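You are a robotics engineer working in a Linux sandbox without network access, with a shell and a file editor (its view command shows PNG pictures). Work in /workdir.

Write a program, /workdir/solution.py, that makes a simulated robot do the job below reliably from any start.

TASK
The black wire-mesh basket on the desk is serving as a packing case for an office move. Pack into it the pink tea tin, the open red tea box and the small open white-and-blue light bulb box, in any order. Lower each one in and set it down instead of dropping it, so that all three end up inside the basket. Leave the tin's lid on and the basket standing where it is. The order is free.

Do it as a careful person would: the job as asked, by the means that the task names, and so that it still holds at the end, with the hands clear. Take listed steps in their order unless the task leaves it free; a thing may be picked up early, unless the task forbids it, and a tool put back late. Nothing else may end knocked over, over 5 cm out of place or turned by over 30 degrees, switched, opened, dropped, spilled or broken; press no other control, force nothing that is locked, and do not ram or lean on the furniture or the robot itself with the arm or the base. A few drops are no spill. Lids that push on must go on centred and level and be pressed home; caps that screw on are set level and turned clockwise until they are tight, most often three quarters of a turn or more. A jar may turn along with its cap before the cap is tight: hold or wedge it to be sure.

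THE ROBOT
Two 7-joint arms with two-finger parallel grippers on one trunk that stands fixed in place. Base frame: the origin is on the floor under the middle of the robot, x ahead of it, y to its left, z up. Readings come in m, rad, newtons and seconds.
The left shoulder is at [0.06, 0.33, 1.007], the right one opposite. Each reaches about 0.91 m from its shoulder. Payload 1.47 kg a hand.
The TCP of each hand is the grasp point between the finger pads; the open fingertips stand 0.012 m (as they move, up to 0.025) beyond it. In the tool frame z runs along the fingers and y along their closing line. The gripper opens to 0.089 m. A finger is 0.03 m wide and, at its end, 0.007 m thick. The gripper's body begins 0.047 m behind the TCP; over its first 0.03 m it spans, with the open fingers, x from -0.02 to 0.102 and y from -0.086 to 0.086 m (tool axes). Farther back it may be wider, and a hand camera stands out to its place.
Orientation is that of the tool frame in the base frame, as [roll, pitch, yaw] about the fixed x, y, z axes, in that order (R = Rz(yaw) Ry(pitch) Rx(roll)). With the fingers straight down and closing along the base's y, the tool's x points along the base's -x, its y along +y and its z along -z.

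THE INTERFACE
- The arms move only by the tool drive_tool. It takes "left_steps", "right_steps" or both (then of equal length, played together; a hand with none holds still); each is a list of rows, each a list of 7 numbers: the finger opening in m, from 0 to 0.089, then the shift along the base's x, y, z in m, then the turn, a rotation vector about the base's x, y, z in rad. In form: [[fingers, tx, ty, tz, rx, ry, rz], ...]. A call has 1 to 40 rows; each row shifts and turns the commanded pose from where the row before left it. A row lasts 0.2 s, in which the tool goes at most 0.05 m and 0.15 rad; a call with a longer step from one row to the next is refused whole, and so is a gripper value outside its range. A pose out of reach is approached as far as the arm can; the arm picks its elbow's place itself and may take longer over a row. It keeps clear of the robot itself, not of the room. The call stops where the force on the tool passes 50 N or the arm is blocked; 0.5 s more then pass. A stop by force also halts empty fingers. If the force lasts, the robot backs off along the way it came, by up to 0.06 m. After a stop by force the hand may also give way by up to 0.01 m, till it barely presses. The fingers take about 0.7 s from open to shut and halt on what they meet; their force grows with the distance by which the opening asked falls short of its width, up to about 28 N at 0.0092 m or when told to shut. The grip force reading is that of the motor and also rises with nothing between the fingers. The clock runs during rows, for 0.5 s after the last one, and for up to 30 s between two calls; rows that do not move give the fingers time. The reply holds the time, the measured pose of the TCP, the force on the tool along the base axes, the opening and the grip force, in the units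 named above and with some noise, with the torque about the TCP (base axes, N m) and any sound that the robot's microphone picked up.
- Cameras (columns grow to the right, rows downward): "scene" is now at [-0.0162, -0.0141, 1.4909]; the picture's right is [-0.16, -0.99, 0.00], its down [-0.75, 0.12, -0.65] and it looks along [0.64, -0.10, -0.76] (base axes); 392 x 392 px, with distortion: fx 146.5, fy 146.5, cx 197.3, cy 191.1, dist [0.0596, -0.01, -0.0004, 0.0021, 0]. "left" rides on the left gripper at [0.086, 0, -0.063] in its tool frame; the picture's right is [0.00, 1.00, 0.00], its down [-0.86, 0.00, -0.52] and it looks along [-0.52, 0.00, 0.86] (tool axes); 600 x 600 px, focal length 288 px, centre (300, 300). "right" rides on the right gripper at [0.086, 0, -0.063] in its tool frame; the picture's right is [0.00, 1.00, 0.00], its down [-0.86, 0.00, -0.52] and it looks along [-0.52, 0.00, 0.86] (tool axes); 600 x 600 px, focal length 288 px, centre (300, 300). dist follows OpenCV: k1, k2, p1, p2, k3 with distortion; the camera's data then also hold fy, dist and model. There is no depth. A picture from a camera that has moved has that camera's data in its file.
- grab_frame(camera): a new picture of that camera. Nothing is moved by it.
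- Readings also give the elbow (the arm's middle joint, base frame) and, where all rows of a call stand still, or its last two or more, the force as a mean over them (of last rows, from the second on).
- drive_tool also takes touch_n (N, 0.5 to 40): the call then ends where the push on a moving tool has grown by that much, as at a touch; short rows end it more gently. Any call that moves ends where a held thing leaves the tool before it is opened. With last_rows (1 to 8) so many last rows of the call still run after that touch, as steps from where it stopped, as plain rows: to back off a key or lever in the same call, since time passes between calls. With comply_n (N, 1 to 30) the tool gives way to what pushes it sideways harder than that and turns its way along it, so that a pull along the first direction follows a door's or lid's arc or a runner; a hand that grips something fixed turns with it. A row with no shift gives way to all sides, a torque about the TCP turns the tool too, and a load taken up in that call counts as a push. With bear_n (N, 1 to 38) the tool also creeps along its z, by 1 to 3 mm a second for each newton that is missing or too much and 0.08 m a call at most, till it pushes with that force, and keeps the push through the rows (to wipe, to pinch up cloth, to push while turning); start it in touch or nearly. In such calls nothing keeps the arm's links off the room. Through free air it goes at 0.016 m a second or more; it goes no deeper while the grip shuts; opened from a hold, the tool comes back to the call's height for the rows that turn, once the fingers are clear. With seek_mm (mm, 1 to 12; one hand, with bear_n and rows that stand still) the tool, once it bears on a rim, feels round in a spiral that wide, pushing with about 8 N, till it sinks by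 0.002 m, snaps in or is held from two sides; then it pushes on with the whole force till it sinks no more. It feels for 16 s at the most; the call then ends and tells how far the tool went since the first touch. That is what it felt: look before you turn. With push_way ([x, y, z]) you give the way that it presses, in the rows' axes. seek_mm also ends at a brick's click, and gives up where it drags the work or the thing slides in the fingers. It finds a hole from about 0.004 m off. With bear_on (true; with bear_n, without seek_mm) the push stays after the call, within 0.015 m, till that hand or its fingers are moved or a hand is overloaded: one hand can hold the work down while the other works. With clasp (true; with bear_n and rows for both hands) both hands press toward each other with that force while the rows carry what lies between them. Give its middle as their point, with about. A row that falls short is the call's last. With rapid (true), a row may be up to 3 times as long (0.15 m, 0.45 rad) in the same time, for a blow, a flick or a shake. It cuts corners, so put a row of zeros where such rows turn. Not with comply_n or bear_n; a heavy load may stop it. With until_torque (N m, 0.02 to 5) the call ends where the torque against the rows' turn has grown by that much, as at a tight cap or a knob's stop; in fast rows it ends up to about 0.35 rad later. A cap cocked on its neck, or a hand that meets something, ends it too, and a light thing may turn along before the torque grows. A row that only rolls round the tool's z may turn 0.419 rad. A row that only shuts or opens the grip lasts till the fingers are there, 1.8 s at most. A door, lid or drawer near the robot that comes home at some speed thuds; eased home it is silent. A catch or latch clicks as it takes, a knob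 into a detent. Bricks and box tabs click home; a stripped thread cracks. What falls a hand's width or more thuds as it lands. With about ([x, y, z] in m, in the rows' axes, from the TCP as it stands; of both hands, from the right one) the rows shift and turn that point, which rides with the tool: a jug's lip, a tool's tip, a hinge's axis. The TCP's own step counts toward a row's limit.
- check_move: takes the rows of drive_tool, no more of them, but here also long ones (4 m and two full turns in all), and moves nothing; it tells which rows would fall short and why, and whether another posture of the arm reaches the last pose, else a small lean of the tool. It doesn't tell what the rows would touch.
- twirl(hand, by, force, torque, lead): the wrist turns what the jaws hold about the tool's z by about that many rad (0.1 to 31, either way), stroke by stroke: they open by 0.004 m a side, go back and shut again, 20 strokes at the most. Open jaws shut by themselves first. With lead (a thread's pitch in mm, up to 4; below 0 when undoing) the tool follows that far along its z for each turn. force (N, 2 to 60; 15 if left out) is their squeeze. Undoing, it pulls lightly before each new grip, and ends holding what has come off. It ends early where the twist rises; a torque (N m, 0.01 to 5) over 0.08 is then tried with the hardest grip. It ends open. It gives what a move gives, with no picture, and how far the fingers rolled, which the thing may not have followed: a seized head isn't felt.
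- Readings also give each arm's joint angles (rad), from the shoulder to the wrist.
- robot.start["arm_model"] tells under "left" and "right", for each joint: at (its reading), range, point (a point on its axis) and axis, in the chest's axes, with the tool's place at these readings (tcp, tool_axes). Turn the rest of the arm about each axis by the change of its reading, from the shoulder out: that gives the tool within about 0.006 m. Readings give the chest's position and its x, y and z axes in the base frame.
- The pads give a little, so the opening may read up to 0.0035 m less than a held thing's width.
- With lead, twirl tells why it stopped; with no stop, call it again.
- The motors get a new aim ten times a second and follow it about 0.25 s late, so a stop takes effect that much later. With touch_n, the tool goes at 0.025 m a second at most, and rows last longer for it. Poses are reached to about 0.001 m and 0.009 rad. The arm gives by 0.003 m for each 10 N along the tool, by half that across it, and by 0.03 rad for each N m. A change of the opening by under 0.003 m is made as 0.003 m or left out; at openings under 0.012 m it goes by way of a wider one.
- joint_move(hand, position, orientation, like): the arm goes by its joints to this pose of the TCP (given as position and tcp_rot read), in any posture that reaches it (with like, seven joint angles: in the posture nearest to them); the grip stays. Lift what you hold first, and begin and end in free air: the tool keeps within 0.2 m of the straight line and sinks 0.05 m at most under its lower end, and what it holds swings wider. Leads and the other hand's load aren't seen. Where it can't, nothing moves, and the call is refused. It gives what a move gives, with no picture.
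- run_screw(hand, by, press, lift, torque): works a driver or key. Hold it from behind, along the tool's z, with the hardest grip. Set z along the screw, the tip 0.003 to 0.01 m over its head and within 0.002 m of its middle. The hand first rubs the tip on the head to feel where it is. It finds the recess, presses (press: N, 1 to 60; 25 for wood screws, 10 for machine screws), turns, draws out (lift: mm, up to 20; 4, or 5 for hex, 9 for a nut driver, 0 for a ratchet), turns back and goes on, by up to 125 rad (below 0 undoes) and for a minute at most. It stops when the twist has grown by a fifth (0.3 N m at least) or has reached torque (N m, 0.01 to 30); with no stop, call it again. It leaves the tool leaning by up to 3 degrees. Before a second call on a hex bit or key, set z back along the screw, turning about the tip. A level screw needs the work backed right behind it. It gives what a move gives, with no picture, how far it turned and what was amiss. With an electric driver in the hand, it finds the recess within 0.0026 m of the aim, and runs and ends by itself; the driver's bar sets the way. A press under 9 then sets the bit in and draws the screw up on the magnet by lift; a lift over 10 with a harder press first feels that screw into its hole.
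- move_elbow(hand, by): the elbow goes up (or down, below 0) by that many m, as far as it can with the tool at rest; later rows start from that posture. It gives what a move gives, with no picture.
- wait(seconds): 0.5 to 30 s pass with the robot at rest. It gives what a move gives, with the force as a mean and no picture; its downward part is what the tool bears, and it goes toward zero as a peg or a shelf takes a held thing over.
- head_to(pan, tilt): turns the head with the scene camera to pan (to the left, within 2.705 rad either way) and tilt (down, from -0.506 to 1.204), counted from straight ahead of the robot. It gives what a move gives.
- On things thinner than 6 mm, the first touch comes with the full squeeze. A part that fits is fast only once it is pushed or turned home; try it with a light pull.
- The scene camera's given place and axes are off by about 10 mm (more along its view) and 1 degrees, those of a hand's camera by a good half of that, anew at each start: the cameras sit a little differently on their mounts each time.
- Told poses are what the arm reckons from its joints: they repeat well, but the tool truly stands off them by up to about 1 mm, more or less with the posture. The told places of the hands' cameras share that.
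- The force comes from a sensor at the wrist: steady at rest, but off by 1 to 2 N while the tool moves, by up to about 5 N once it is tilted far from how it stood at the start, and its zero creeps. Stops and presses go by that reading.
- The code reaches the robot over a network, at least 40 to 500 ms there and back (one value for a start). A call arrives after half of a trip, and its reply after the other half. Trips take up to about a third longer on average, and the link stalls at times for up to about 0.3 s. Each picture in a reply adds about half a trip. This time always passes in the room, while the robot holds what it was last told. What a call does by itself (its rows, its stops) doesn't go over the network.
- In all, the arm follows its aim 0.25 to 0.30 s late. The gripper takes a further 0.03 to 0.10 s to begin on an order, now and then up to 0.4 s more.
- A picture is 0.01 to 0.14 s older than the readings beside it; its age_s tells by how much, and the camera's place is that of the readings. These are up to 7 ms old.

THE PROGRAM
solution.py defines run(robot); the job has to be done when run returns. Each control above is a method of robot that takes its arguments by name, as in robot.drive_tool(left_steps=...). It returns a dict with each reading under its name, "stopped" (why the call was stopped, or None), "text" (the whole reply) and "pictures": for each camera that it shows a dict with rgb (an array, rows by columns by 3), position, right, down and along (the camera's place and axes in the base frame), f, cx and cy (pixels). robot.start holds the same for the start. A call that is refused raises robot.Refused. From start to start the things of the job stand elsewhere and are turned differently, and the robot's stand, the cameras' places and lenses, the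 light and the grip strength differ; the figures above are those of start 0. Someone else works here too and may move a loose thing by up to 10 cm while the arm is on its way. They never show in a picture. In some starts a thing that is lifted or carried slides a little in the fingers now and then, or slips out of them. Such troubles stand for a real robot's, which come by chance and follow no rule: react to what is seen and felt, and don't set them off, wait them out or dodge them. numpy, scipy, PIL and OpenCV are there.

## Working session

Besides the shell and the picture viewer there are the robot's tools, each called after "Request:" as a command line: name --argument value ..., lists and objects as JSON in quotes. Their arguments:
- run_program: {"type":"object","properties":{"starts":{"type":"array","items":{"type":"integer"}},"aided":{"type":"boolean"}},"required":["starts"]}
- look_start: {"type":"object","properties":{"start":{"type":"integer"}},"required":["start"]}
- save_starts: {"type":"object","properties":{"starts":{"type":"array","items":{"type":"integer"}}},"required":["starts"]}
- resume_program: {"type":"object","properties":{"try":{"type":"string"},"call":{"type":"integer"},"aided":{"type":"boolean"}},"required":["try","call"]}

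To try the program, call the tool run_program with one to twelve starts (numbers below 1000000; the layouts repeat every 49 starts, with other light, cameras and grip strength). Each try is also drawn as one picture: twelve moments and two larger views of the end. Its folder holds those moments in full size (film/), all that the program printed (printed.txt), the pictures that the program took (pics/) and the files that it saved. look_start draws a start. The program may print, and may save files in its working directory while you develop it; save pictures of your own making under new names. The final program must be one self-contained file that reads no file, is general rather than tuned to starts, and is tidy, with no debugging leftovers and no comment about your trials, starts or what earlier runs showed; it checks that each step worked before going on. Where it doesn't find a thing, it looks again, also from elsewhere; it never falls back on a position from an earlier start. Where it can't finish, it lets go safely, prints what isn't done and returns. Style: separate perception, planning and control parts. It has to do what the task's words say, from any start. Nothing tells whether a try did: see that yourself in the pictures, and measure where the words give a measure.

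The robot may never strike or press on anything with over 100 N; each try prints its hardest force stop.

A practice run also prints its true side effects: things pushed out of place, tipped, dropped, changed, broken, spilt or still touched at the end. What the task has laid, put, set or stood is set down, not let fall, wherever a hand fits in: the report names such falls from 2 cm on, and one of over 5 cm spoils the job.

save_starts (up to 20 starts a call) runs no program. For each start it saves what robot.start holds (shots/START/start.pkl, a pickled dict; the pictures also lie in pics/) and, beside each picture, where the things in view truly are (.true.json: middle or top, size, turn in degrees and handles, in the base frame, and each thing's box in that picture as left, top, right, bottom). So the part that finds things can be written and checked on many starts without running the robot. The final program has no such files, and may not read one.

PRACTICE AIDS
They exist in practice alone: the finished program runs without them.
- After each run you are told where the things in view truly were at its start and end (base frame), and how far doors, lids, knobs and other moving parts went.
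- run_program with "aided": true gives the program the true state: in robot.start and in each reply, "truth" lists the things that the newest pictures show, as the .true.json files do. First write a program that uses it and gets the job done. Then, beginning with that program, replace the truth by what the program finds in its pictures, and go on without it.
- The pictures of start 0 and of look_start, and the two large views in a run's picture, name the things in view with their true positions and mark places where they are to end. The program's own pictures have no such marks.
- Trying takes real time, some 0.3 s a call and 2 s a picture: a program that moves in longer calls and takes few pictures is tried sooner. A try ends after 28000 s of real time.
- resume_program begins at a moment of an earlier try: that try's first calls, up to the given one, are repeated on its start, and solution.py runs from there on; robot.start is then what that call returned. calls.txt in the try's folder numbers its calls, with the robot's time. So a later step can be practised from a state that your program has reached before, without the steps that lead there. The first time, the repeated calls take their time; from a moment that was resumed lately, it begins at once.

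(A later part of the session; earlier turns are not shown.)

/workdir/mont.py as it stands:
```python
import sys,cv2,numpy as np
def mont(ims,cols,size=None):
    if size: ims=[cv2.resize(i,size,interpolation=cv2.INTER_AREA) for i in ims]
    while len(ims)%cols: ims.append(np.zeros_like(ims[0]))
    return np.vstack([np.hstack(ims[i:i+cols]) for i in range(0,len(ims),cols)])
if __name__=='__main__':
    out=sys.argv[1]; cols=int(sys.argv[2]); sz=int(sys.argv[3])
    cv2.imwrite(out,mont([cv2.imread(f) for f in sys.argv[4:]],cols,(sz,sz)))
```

View /workdir/viz/m673.png

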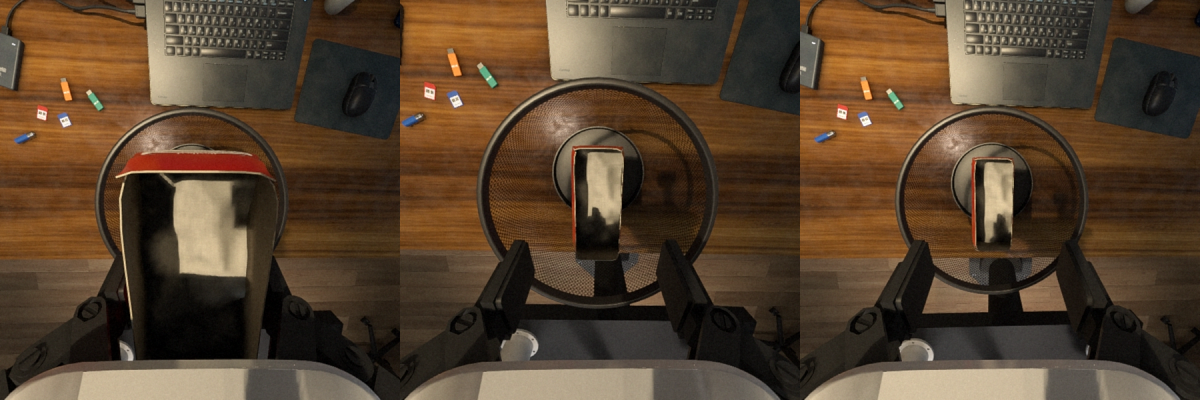

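View /workdir/runs/044_start673/film.png

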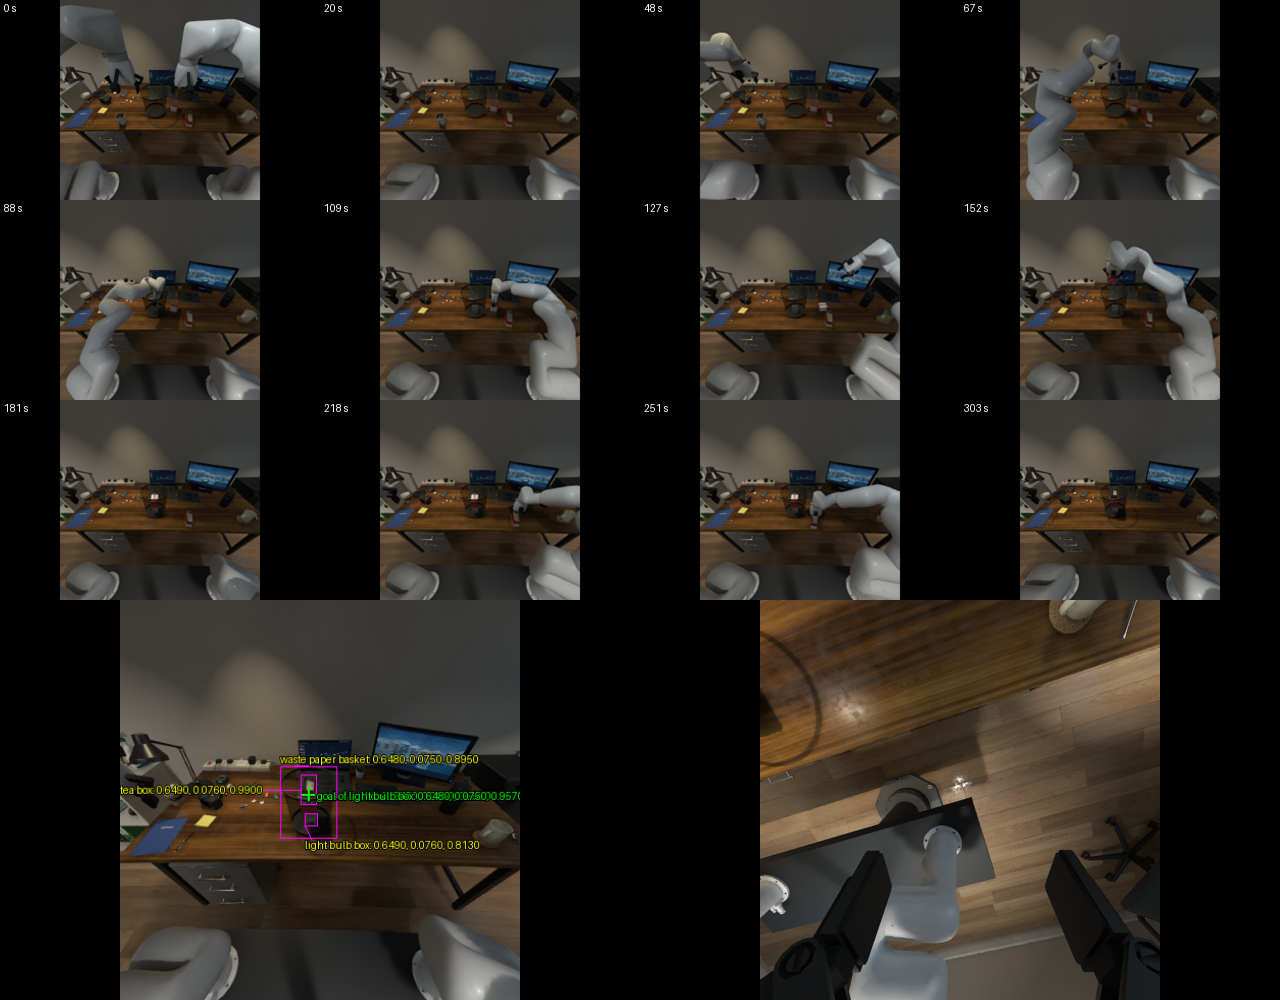

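Request:
run_program --starts '[688,689,690,40,41,42,43,44,45,46,47,48]'

```text
start 688: the program ran to its end; ended at 214 s after 98 calls; force stops 0; side effects: none; picture: runs/045_start688/film.png
truly, at the start (base frame, m): tea tin middle [0.694, -0.38, 0.806], turned -117.0 degrees; waste paper basket middle [0.642, -0.129, 0.895], turned 82.0 degrees; tea box middle [0.553, -0.465, 0.789], turned -96.0 degrees; light bulb box middle [0.552, 0.118, 0.809], turned -41.0 degrees
truly, at the end (base frame, m): tea tin middle [0.639, -0.128, 0.909], turned -93.0 degrees; waste paper basket middle [0.642, -0.129, 0.895], turned 82.0 degrees; tea box middle [0.641, -0.128, 0.987], turned 180.0 degrees; light bulb box middle [0.642, -0.129, 0.813], turned -89.0 degrees
truly, parts that move: touchpad slides from 0 (shut) to 1 (open) mm: -0 at the start, -0 to -0 on the way, -0 at the end; main mouse button slides from 0 (shut) to 1 (open) mm: -0 at the start, -0 to -0 on the way, -0 at the end; menu mouse button slides from 0 (shut) to 1 (open) mm: -0 at the start, -0 to -0 on the way, -0 at the end; space bar slides from 0 (shut) to 1 (open) mm: -0 at the start, -0 to -0 on the way, -0 at the end; monitor screen turns from 0 (shut) to 20 (open) degrees: -0.1 at the start, -0.1 to -0.1 on the way, -0.1 at the end; scroll wheel turns from 0 (shut) to 360 (open) degrees: -0 at the start, -0 to -0 on the way, -0 at the end; night mode button slides from 0 (shut) to 1 (open) mm: -0 at the start, -0 to -0 on the way, -0 at the end

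start 689: the program ran to its end; ended at 287 s after 127 calls; force stops 0; side effects: none; picture: runs/045_start689/film.png
truly, at the start (base frame, m): tea tin middle [0.6, -0.397, 0.806], turned -39.0 degrees; waste paper basket middle [0.571, 0.043, 0.895], turned -27.0 degrees; tea box middle [0.455, -0.318, 0.789], turned -17.0 degrees; light bulb box middle [0.484, 0.359, 0.809], turned 108.0 degrees
truly, at the end (base frame, m): tea tin middle [0.575, 0.043, 0.909], turned -1.0 degrees; waste paper basket middle [0.571, 0.043, 0.895], turned -27.0 degrees; tea box middle [0.576, 0.041, 0.987], turned 90.0 degrees; light bulb box middle [0.574, 0.041, 0.813], turned 180.0 degrees
truly, parts that move: camera card door turns from 0 (shut) to 110 (open) degrees: 0 at the start, 0 to 0 on the way, 0 at the end; shutter button slides from 0 (shut) to 2 (open) mm: -0 at the start, -0 to -0 on the way, -0 at the end; camera view key slides from 0 (shut) to 1 (open) mm: -0 at the start, -0 to -0 on the way, -0 at the end; camera thumb wheel turns from 0 (shut) to 360 (open) degrees: -0 at the start, -0 to -0 on the way, -0 at the end; top pedestal drawer slides from 0 (shut) to 455 (open) mm: 0 at the start, 0 to 0 on the way, 0 at the end; touchpad slides from 0 (shut) to 1 (open) mm: -0 at the start, -0 to -0 on the way, -0 at the end; space bar slides from 0 (shut) to 1 (open) mm: -0 at the start, -0 to -0 on the way, -0 at the end; second alt key slides from 0 (shut) to 1 (open) mm: -0 at the start, -0 to -0 on the way, -0 at the end
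Looking again: the light bulb box is not where it was.
Looking again: the tea box slipped out of the fingers.

start 690: the program ran to its end; ended at 276 s after 117 calls; force stops 0; side effects: none; picture: runs/045_start690/film.png
truly, at the start (base frame, m): tea tin middle [0.554, -0.411, 0.806], turned -165.0 degrees; waste paper basket middle [0.543, -0.193, 0.895], turned 167.0 degrees; tea box middle [0.486, -0.532, 0.789], turned -27.0 degrees; light bulb box middle [0.56, 0.211, 0.809], turned 68.0 degrees
truly, at the end (base frame, m): tea tin middle [0.546, -0.198, 0.989], turned 0.0 degrees; waste paper basket middle [0.543, -0.193, 0.895], turned 167.0 degrees; tea box middle [0.545, -0.193, 0.914], turned 90.0 degrees; light bulb box middle [0.545, -0.192, 0.813], turned -179.0 degrees
truly, parts that move: control key slides from 0 (shut) to 1 (open) mm: -0 at the start, -0 to -0 on the way, -0 at the end; touchpad slides from 0 (shut) to 1 (open) mm: -0 at the start, -0 to -0 on the way, -0 at the end; menu key slides from 0 (shut) to 1 (open) mm: -0 at the start, -0 to -0 on the way, -0 at the end; alt key slides from 0 (shut) to 1 (open) mm: -0 at the start, -0 to -0 on the way, -0 at the end; function key slides from 0 (shut) to 1 (open) mm: -0 at the start, -0 to -0 on the way, -0 at the end; space bar slides from 0 (shut) to 1 (open) mm: -0 at the start, -0 to -0 on the way, -0 at the end; letter x key slides from 0 (shut) to 1 (open) mm: -0 at the start, -0 to -0 on the way, -0 at the end; letter z key slides from 0 (shut) to 1 (open) mm: -0 at the start, -0 to -0 on the way, -0 at the end

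start 40: the program ran to its end; ended at 301 s after 134 calls; force stops 0; side effects: none; picture: runs/045_start40/film.png
truly, at the start (base frame, m): tea tin middle [0.718, -0.18, 0.806], turned 85.0 degrees; waste paper basket middle [0.653, 0.1, 0.895], turned 74.0 degrees; tea box middle [0.538, -0.221, 0.789], turned -66.0 degrees; light bulb box middle [0.635, 0.34, 0.809], turned -61.0 degrees
truly, at the end (base frame, m): tea tin middle [0.651, 0.102, 0.912], turned 63.0 degrees; waste paper basket middle [0.653, 0.1, 0.895], turned 74.0 degrees; tea box middle [0.653, 0.1, 0.988], turned -180.0 degrees; light bulb box middle [0.654, 0.102, 0.813], turned 90.0 degrees
truly, parts that move: camera card door turns from 0 (shut) to 110 (open) degrees: 0 at the start, 0 to 0 on the way, 0 at the end; shutter button slides from 0 (shut) to 2 (open) mm: -0 at the start, -0 to -0 on the way, -0 at the end; camera view key slides from 0 (shut) to 1 (open) mm: -0 at the start, -0 to -0 on the way, -0 at the end; camera thumb wheel turns from 0 (shut) to 360 (open) degrees: -0 at the start, -0 to -0 on the way, -0 at the end; camera erase key slides from 0 (shut) to 1 (open) mm: -0 at the start, -0 to -0 on the way, -0 at the end; touchpad slides from 0 (shut) to 1 (open) mm: -0 at the start, -0 to -0 on the way, -0 at the end; function key slides from 0 (shut) to 1 (open) mm: -0 at the start, -0 to -0 on the way, -0 at the end; menu key slides from 0 (shut) to 1 (open) mm: -0 at the start, -0 to -0 on the way, -0 at the end
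Looking again: the tea tin slipped out of the fingers.
Looking again: the tea box slipped out of the fingers.

start 41: the program ran to its end; ended at 276 s after 126 calls; force stops 0; side effects: none; picture: runs/045_start41/film.png
truly, at the start (base frame, m): tea tin middle [0.649, -0.256, 0.806], turned 165.0 degrees; waste paper basket middle [0.564, 0.13, 0.895], turned -18.0 degrees; tea box middle [0.484, -0.266, 0.789], turned -74.0 degrees; light bulb box middle [0.475, 0.455, 0.809], turned 56.0 degrees
truly, at the end (base frame, m): tea tin middle [0.565, 0.136, 0.912], turned 180.0 degrees; waste paper basket middle [0.564, 0.13, 0.895], turned -18.0 degrees; tea box middle [0.564, 0.134, 0.988], turned -180.0 degrees; light bulb box middle [0.565, 0.132, 0.813], turned 90.0 degrees
truly, parts that move: camera view key slides from 0 (shut) to 1 (open) mm: -0 at the start, -0 to -0 on the way, -0 at the end; shutter button slides from 0 (shut) to 2 (open) mm: -0 at the start, -0 to -0 on the way, -0 at the end; camera card door turns from 0 (shut) to 110 (open) degrees: 0 at the start, 0 to 0 on the way, 0 at the end; camera thumb wheel turns from 0 (shut) to 360 (open) degrees: -0 at the start, -0 to -0 on the way, -0 at the end; camera erase key slides from 0 (shut) to 1 (open) mm: -0 at the start, -0 to -0 on the way, -0 at the end; top pedestal drawer slides from 0 (shut) to 455 (open) mm: 0 at the start, 0 to 0 on the way, 0 at the end; touchpad slides from 0 (shut) to 1 (open) mm: -0 at the start, -0 to -0 on the way, -0 at the end; control key slides from 0 (shut) to 1 (open) mm: -0 at the start, -0 to -0 on the way, -0 at the end
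Looking again: the light bulb box is not where it was.
Looking again: the tea tin slipped out of the fingers.

start 42: the program ran to its end; ended at 337 s after 161 calls; force stops 0; side effects: none; picture: runs/045_start42/film.png
truly, at the start (base frame, m): tea tin middle [0.565, -0.469, 0.806], turned 70.0 degrees; waste paper basket middle [0.555, 0.003, 0.895], turned -91.0 degrees; tea box middle [0.577, -0.303, 0.789], turned 35.0 degrees; light bulb box middle [0.603, 0.378, 0.809], turned 29.0 degrees
truly, at the end (base frame, m): tea tin middle [0.558, 0.005, 0.909], turned -107.0 degrees; waste paper basket middle [0.555, 0.003, 0.895], turned -91.0 degrees; tea box middle [0.559, 0.006, 0.985], turned 90.0 degrees; light bulb box middle [0.557, 0.004, 0.813], turned 90.0 degrees
truly, parts that move: shutter button slides from 0 (shut) to 2 (open) mm: -0 at the start, -0 to -0 on the way, -0 at the end; camera card door turns from 0 (shut) to 110 (open) degrees: 0 at the start, 0 to 0 on the way, 0 at the end; camera view key slides from 0 (shut) to 1 (open) mm: -0 at the start, -0 to -0 on the way, -0 at the end; camera thumb wheel turns from 0 (shut) to 360 (open) degrees: -0 at the start, -0 to -0 on the way, -0 at the end; control key slides from 0 (shut) to 1 (open) mm: -0 at the start, -0 to -0 on the way, -0 at the end; touchpad slides from 0 (shut) to 1 (open) mm: -0 at the start, -0 to -0 on the way, -0 at the end; space bar slides from 0 (shut) to 1 (open) mm: -0 at the start, -0 to -0 on the way, -0 at the end; second alt key slides from 0 (shut) to 1 (open) mm: -0 at the start, -0 to -0 on the way, -0 at the end
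Looking again: the light bulb box is not where it was.
Looking again: the tea tin slipped out of the fingers.
Looking again: the tea box slipped out of the fingers.
Looking again: the tea box slipped out of the fingers.

start 43: the program ran to its end; ended at 298 s after 137 calls; force stops 0; side effects: none; picture: runs/045_start43/film.png
truly, at the start (base frame, m): tea tin middle [0.671, -0.366, 0.806], turned 139.0 degrees; waste paper basket middle [0.625, -0.111, 0.895], turned -90.0 degrees; tea box middle [0.53, -0.362, 0.789], turned 61.0 degrees; light bulb box middle [0.628, 0.074, 0.809], turned -173.0 degrees
truly, at the end (base frame, m): tea tin middle [0.623, -0.111, 0.912], turned 91.0 degrees; waste paper basket middle [0.625, -0.111, 0.895], turned -90.0 degrees; tea box middle [0.622, -0.109, 0.99], turned 0.0 degrees; light bulb box middle [0.624, -0.111, 0.813], turned 0.0 degrees
truly, parts that move: touchpad slides from 0 (shut) to 1 (open) mm: -0 at the start, -0 to -0 on the way, -0 at the end; right arrow key slides from 0 (shut) to 1 (open) mm: -0 at the start, -0 to -0 on the way, -0 at the end; menu mouse button slides from 0 (shut) to 1 (open) mm: -0 at the start, -0 to -0 on the way, -0 at the end; night mode button slides from 0 (shut) to 1 (open) mm: -0 at the start, -0 to -0 on the way, -0 at the end; scroll wheel turns from 0 (shut) to 360 (open) degrees: -0 at the start, -0 to -0 on the way, -0 at the end; monitor power button slides from 0 (shut) to 1 (open) mm: -0 at the start, -0 to -0 on the way, -0 at the end

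start 44: the program ran to its end; ended at 274 s after 115 calls; force stops 0; side effects: none; picture: runs/045_start44/film.png
truly, at the start (base frame, m): tea tin middle [0.45, -0.428, 0.806], turned -61.0 degrees; waste paper basket middle [0.528, -0.12, 0.895], turned -6.0 degrees; tea box middle [0.625, -0.461, 0.789], turned -57.0 degrees; light bulb box middle [0.538, 0.31, 0.809], turned -54.0 degrees
truly, at the end (base frame, m): tea tin middle [0.54, -0.12, 0.912], turned -83.0 degrees; waste paper basket middle [0.528, -0.12, 0.895], turned -6.0 degrees; tea box middle [0.54, -0.116, 0.99], turned 116.0 degrees; light bulb box middle [0.537, -0.117, 0.813], turned 120.0 degrees
truly, parts that move: control key slides from 0 (shut) to 1 (open) mm: -0 at the start, -0 to -0 on the way, -0 at the end; touchpad slides from 0 (shut) to 1 (open) mm: -0 at the start, -0 to -0 on the way, -0 at the end; function key slides from 0 (shut) to 1 (open) mm: -0 at the start, -0 to -0 on the way, -0 at the end; menu key slides from 0 (shut) to 1 (open) mm: -0 at the start, -0 to -0 on the way, -0 at the end; alt key slides from 0 (shut) to 1 (open) mm: -0 at the start, -0 to -0 on the way, -0 at the end; shift key slides from 0 (shut) to 1 (open) mm: -0 at the start, -0 to -0 on the way, -0 at the end; space bar slides from 0 (shut) to 1 (open) mm: -0 at the start, -0 to -0 on the way, -0 at the end; main mouse button slides from 0 (shut) to 1 (open) mm: -0 at the start, -0 to -0 on the way, -0 at the end
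Looking again: the tea box slipped out of the fingers.

start 45: the program ran to its end; ended at 254 s after 126 calls; force stops 0; side effects: none; picture: runs/045_start45/film.png
truly, at the start (base frame, m): tea tin middle [0.639, -0.332, 0.806], turned -141.0 degrees; waste paper basket middle [0.567, 0.058, 0.895], turned 87.0 degrees; tea box middle [0.49, -0.182, 0.789], turned -133.0 degrees; light bulb box middle [0.535, 0.436, 0.809], turned -73.0 degrees
truly, at the end (base frame, m): tea tin middle [0.568, 0.056, 0.909], turned -111.0 degrees; waste paper basket middle [0.567, 0.058, 0.895], turned 87.0 degrees; tea box middle [0.568, 0.056, 0.985], turned -89.0 degrees; light bulb box middle [0.568, 0.057, 0.813], turned -90.0 degrees
truly, parts that move: camera card door turns from 0 (shut) to 110 (open) degrees: 0 at the start, 0 to 0 on the way, 0 at the end; shutter button slides from 0 (shut) to 2 (open) mm: -0 at the start, -0 to -0 on the way, -0 at the end; camera view key slides from 0 (shut) to 1 (open) mm: -0 at the start, -0 to -0 on the way, -0 at the end; camera thumb wheel turns from 0 (shut) to 360 (open) degrees: -0 at the start, -0 to -0 on the way, -0 at the end; camera erase key slides from 0 (shut) to 1 (open) mm: -0 at the start, -0 to -0 on the way, -0 at the end; top pedestal drawer slides from 0 (shut) to 455 (open) mm: 0 at the start, 0 to 0 on the way, 0 at the end; touchpad slides from 0 (shut) to 1 (open) mm: -0 at the start, -0 to -0 on the way, -0 at the end; alt key slides from 0 (shut) to 1 (open) mm: -0 at the start, -0 to -0 on the way, -0 at the end
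Looking again: the light bulb box is not where it was.
Looking again: the tea box slipped out of the fingers.

start 46: the program ran to its end; ended at 520 s after 245 calls; force stops 0; side effects: none; picture: runs/045_start46/film.png
truly, at the start (base frame, m): tea tin middle [0.651, -0.459, 0.806], turned 78.0 degrees; waste paper basket middle [0.6, 0.199, 0.895], turned 161.0 degrees; tea box middle [0.58, -0.266, 0.789], turned -97.0 degrees; light bulb box middle [0.588, 0.425, 0.809], turned 155.0 degrees
truly, at the end (base frame, m): tea tin middle [0.599, 0.199, 0.912], turned -24.0 degrees; waste paper basket middle [0.6, 0.199, 0.895], turned 161.0 degrees; tea box middle [0.597, 0.198, 0.99], turned 180.0 degrees; light bulb box middle [0.598, 0.203, 0.813], turned 1.0 degrees
truly, parts that move: shutter button slides from 0 (shut) to 2 (open) mm: -0 at the start, -0 to -0 on the way, -0 at the end; camera view key slides from 0 (shut) to 1 (open) mm: -0 at the start, -0 to -0 on the way, -0 at the end; camera card door turns from 0 (shut) to 110 (open) degrees: 0 at the start, 0 to 0 on the way, 0 at the end; camera thumb wheel turns from 0 (shut) to 360 (open) degrees: -0 at the start, -0 to -0 on the way, -0 at the end; top pedestal drawer slides from 0 (shut) to 455 (open) mm: 0 at the start, 0 to 0 on the way, 0 at the end; control key slides from 0 (shut) to 1 (open) mm: -0 at the start, -0 to -0 on the way, -0 at the end; touchpad slides from 0 (shut) to 1 (open) mm: -0 at the start, -0 to -0 on the way, -0 at the end; function key slides from 0 (shut) to 1 (open) mm: -0 at the start, -0 to -0 on the way, -0 at the end
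Looking again: the tea tin slipped out of the fingers.
Looking again: the tea box slipped out of the fingers.
Looking again: the tea box slipped out of the fingers.
Looking again: the tea box slipped out of the fingers.
Looking again: the tea box slipped out of the fingers.
Looking again: the tea box slipped out of the fingers.

start 47: the program ran to its end; ended at 260 s after 117 calls; force stops 0; side effects: none; picture: runs/045_start47/film.png
truly, at the start (base frame, m): tea tin middle [0.674, -0.452, 0.806], turned 35.0 degrees; waste paper basket middle [0.598, -0.129, 0.895], turned 33.0 degrees; tea box middle [0.532, -0.4, 0.789], turned -107.0 degrees; light bulb box middle [0.731, 0.267, 0.809], turned -54.0 degrees
truly, at the end (base frame, m): tea tin middle [0.599, -0.129, 0.912], turned -109.0 degrees; waste paper basket middle [0.598, -0.129, 0.895], turned 33.0 degrees; tea box middle [0.598, -0.13, 0.99], turned -92.0 degrees; light bulb box middle [0.599, -0.13, 0.813], turned -90.0 degrees
truly, parts that move: touchpad slides from 0 (shut) to 1 (open) mm: -0 at the start, -0 to -0 on the way, -0 at the end; space bar slides from 0 (shut) to 1 (open) mm: -0 at the start, -0 to -0 on the way, -0 at the end; camera card door turns from 0 (shut) to 110 (open) degrees: 0 at the start, 0 to 0 on the way, 0 at the end; right arrow key slides from 0 (shut) to 1 (open) mm: -0 at the start, -0 to -0 on the way, -0 at the end; down arrow key slides from 0 (shut) to 1 (open) mm: -0 at the start, -0 to -0 on the way, -0 at the end; main mouse button slides from 0 (shut) to 1 (open) mm: -0 at the start, -0 to -0 on the way, -0 at the end; end key slides from 0 (shut) to 1 (open) mm: -0 at the start, -0 to -0 on the way, -0 at the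 end; scroll wheel turns from 0 (shut) to 360 (open) degrees: -0 at the start, -0 to -0 on the way, -0 at the end

start 48: the program ran to its end; ended at 235 s after 109 calls; force stops 0; side effects: none; picture: runs/045_start48/film.png
truly, at the start (base frame, m): tea tin middle [0.457, -0.381, 0.806], turned 27.0 degrees; waste paper basket middle [0.555, -0.088, 0.895], turned 158.0 degrees; tea box middle [0.662, -0.549, 0.789], turned 63.0 degrees; light bulb box middle [0.666, 0.307, 0.809], turned -133.0 degrees; lid middle [0.457, -0.381, 0.857], turned 27.0 degrees
truly, at the end (base frame, m): tea tin middle [0.567, -0.086, 0.909], turned -141.0 degrees; waste paper basket middle [0.555, -0.088, 0.895], turned 158.0 degrees; tea box middle [0.566, -0.084, 0.987], turned 119.0 degrees; light bulb box middle [0.568, -0.083, 0.813], turned 30.0 degrees
truly, parts that move: camera card door turns from 0 (shut) to 110 (open) degrees: 0 at the start, 0 to 0 on the way, 0 at the end; shutter button slides from 0 (shut) to 2 (open) mm: -0 at the start, -0 to -0 on the way, -0 at the end; camera view key slides from 0 (shut) to 1 (open) mm: -0 at the start, -0 to -0 on the way, -0 at the end; camera thumb wheel turns from 0 (shut) to 360 (open) degrees: -0 at the start, -0 to -0 on the way, -0 at the end; touchpad slides from 0 (shut) to 1 (open) mm: -0 at the start, -0 to -0 on the way, -0 at the end; control key slides from 0 (shut) to 1 (open) mm: -0 at the start, -0 to -0 on the way, -0 at the end; function key slides from 0 (shut) to 1 (open) mm: -0 at the start, -0 to -0 on the way, -0 at the end; shift key slides from 0 (shut) to 1 (open) mm: -0 at the start, -0 to -0 on the way, -0 at the end
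Looking again: the light bulb box is not where it was.
```

```bash
cd /workdir && python3 mont.py viz/final.png 4 320 $(for d in runs/045_*; do ls $d/pics/*.png | tail -1; done) && for d in runs/04[45]_*; do echo -n "${d#*start}:$(grep -c 'slipped out' $d/printed.txt) "; done; echo; cat runs/04[45]_*/printed.txt | sort | uniq -c; md5sum solution.py; grep -c -E "Recorder|pickle|truth" solution.py
```

```text
667:1 668:0 669:0 670:0 671:0 672:1 673:0 674:4 675:0 676:0 686:1 687:1 40:2 41:1 42:3 43:0 44:1 45:1 46:6 47:0 48:0 688:0 689:1 690:0 
      8 Looking again: the light bulb box is not where it was.
      2 Looking again: the tea box is not where it was.
     18 Looking again: the tea box slipped out of the fingers.
      5 Looking again: the tea tin slipped out of the fingers.
184828030026091b94a67bf25a6b770d  solution.py
0
```

View /workdir/viz/final.png

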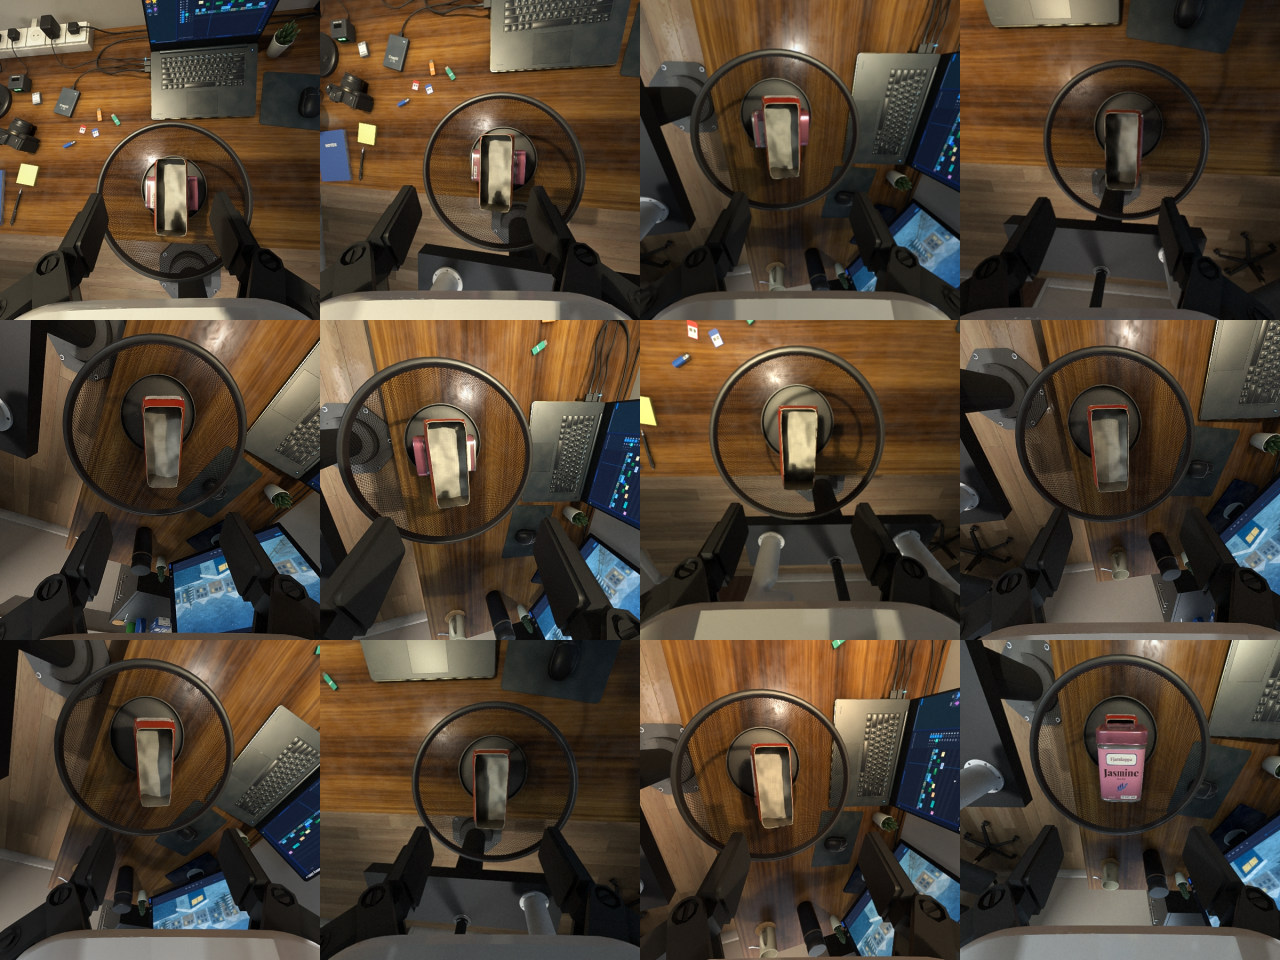

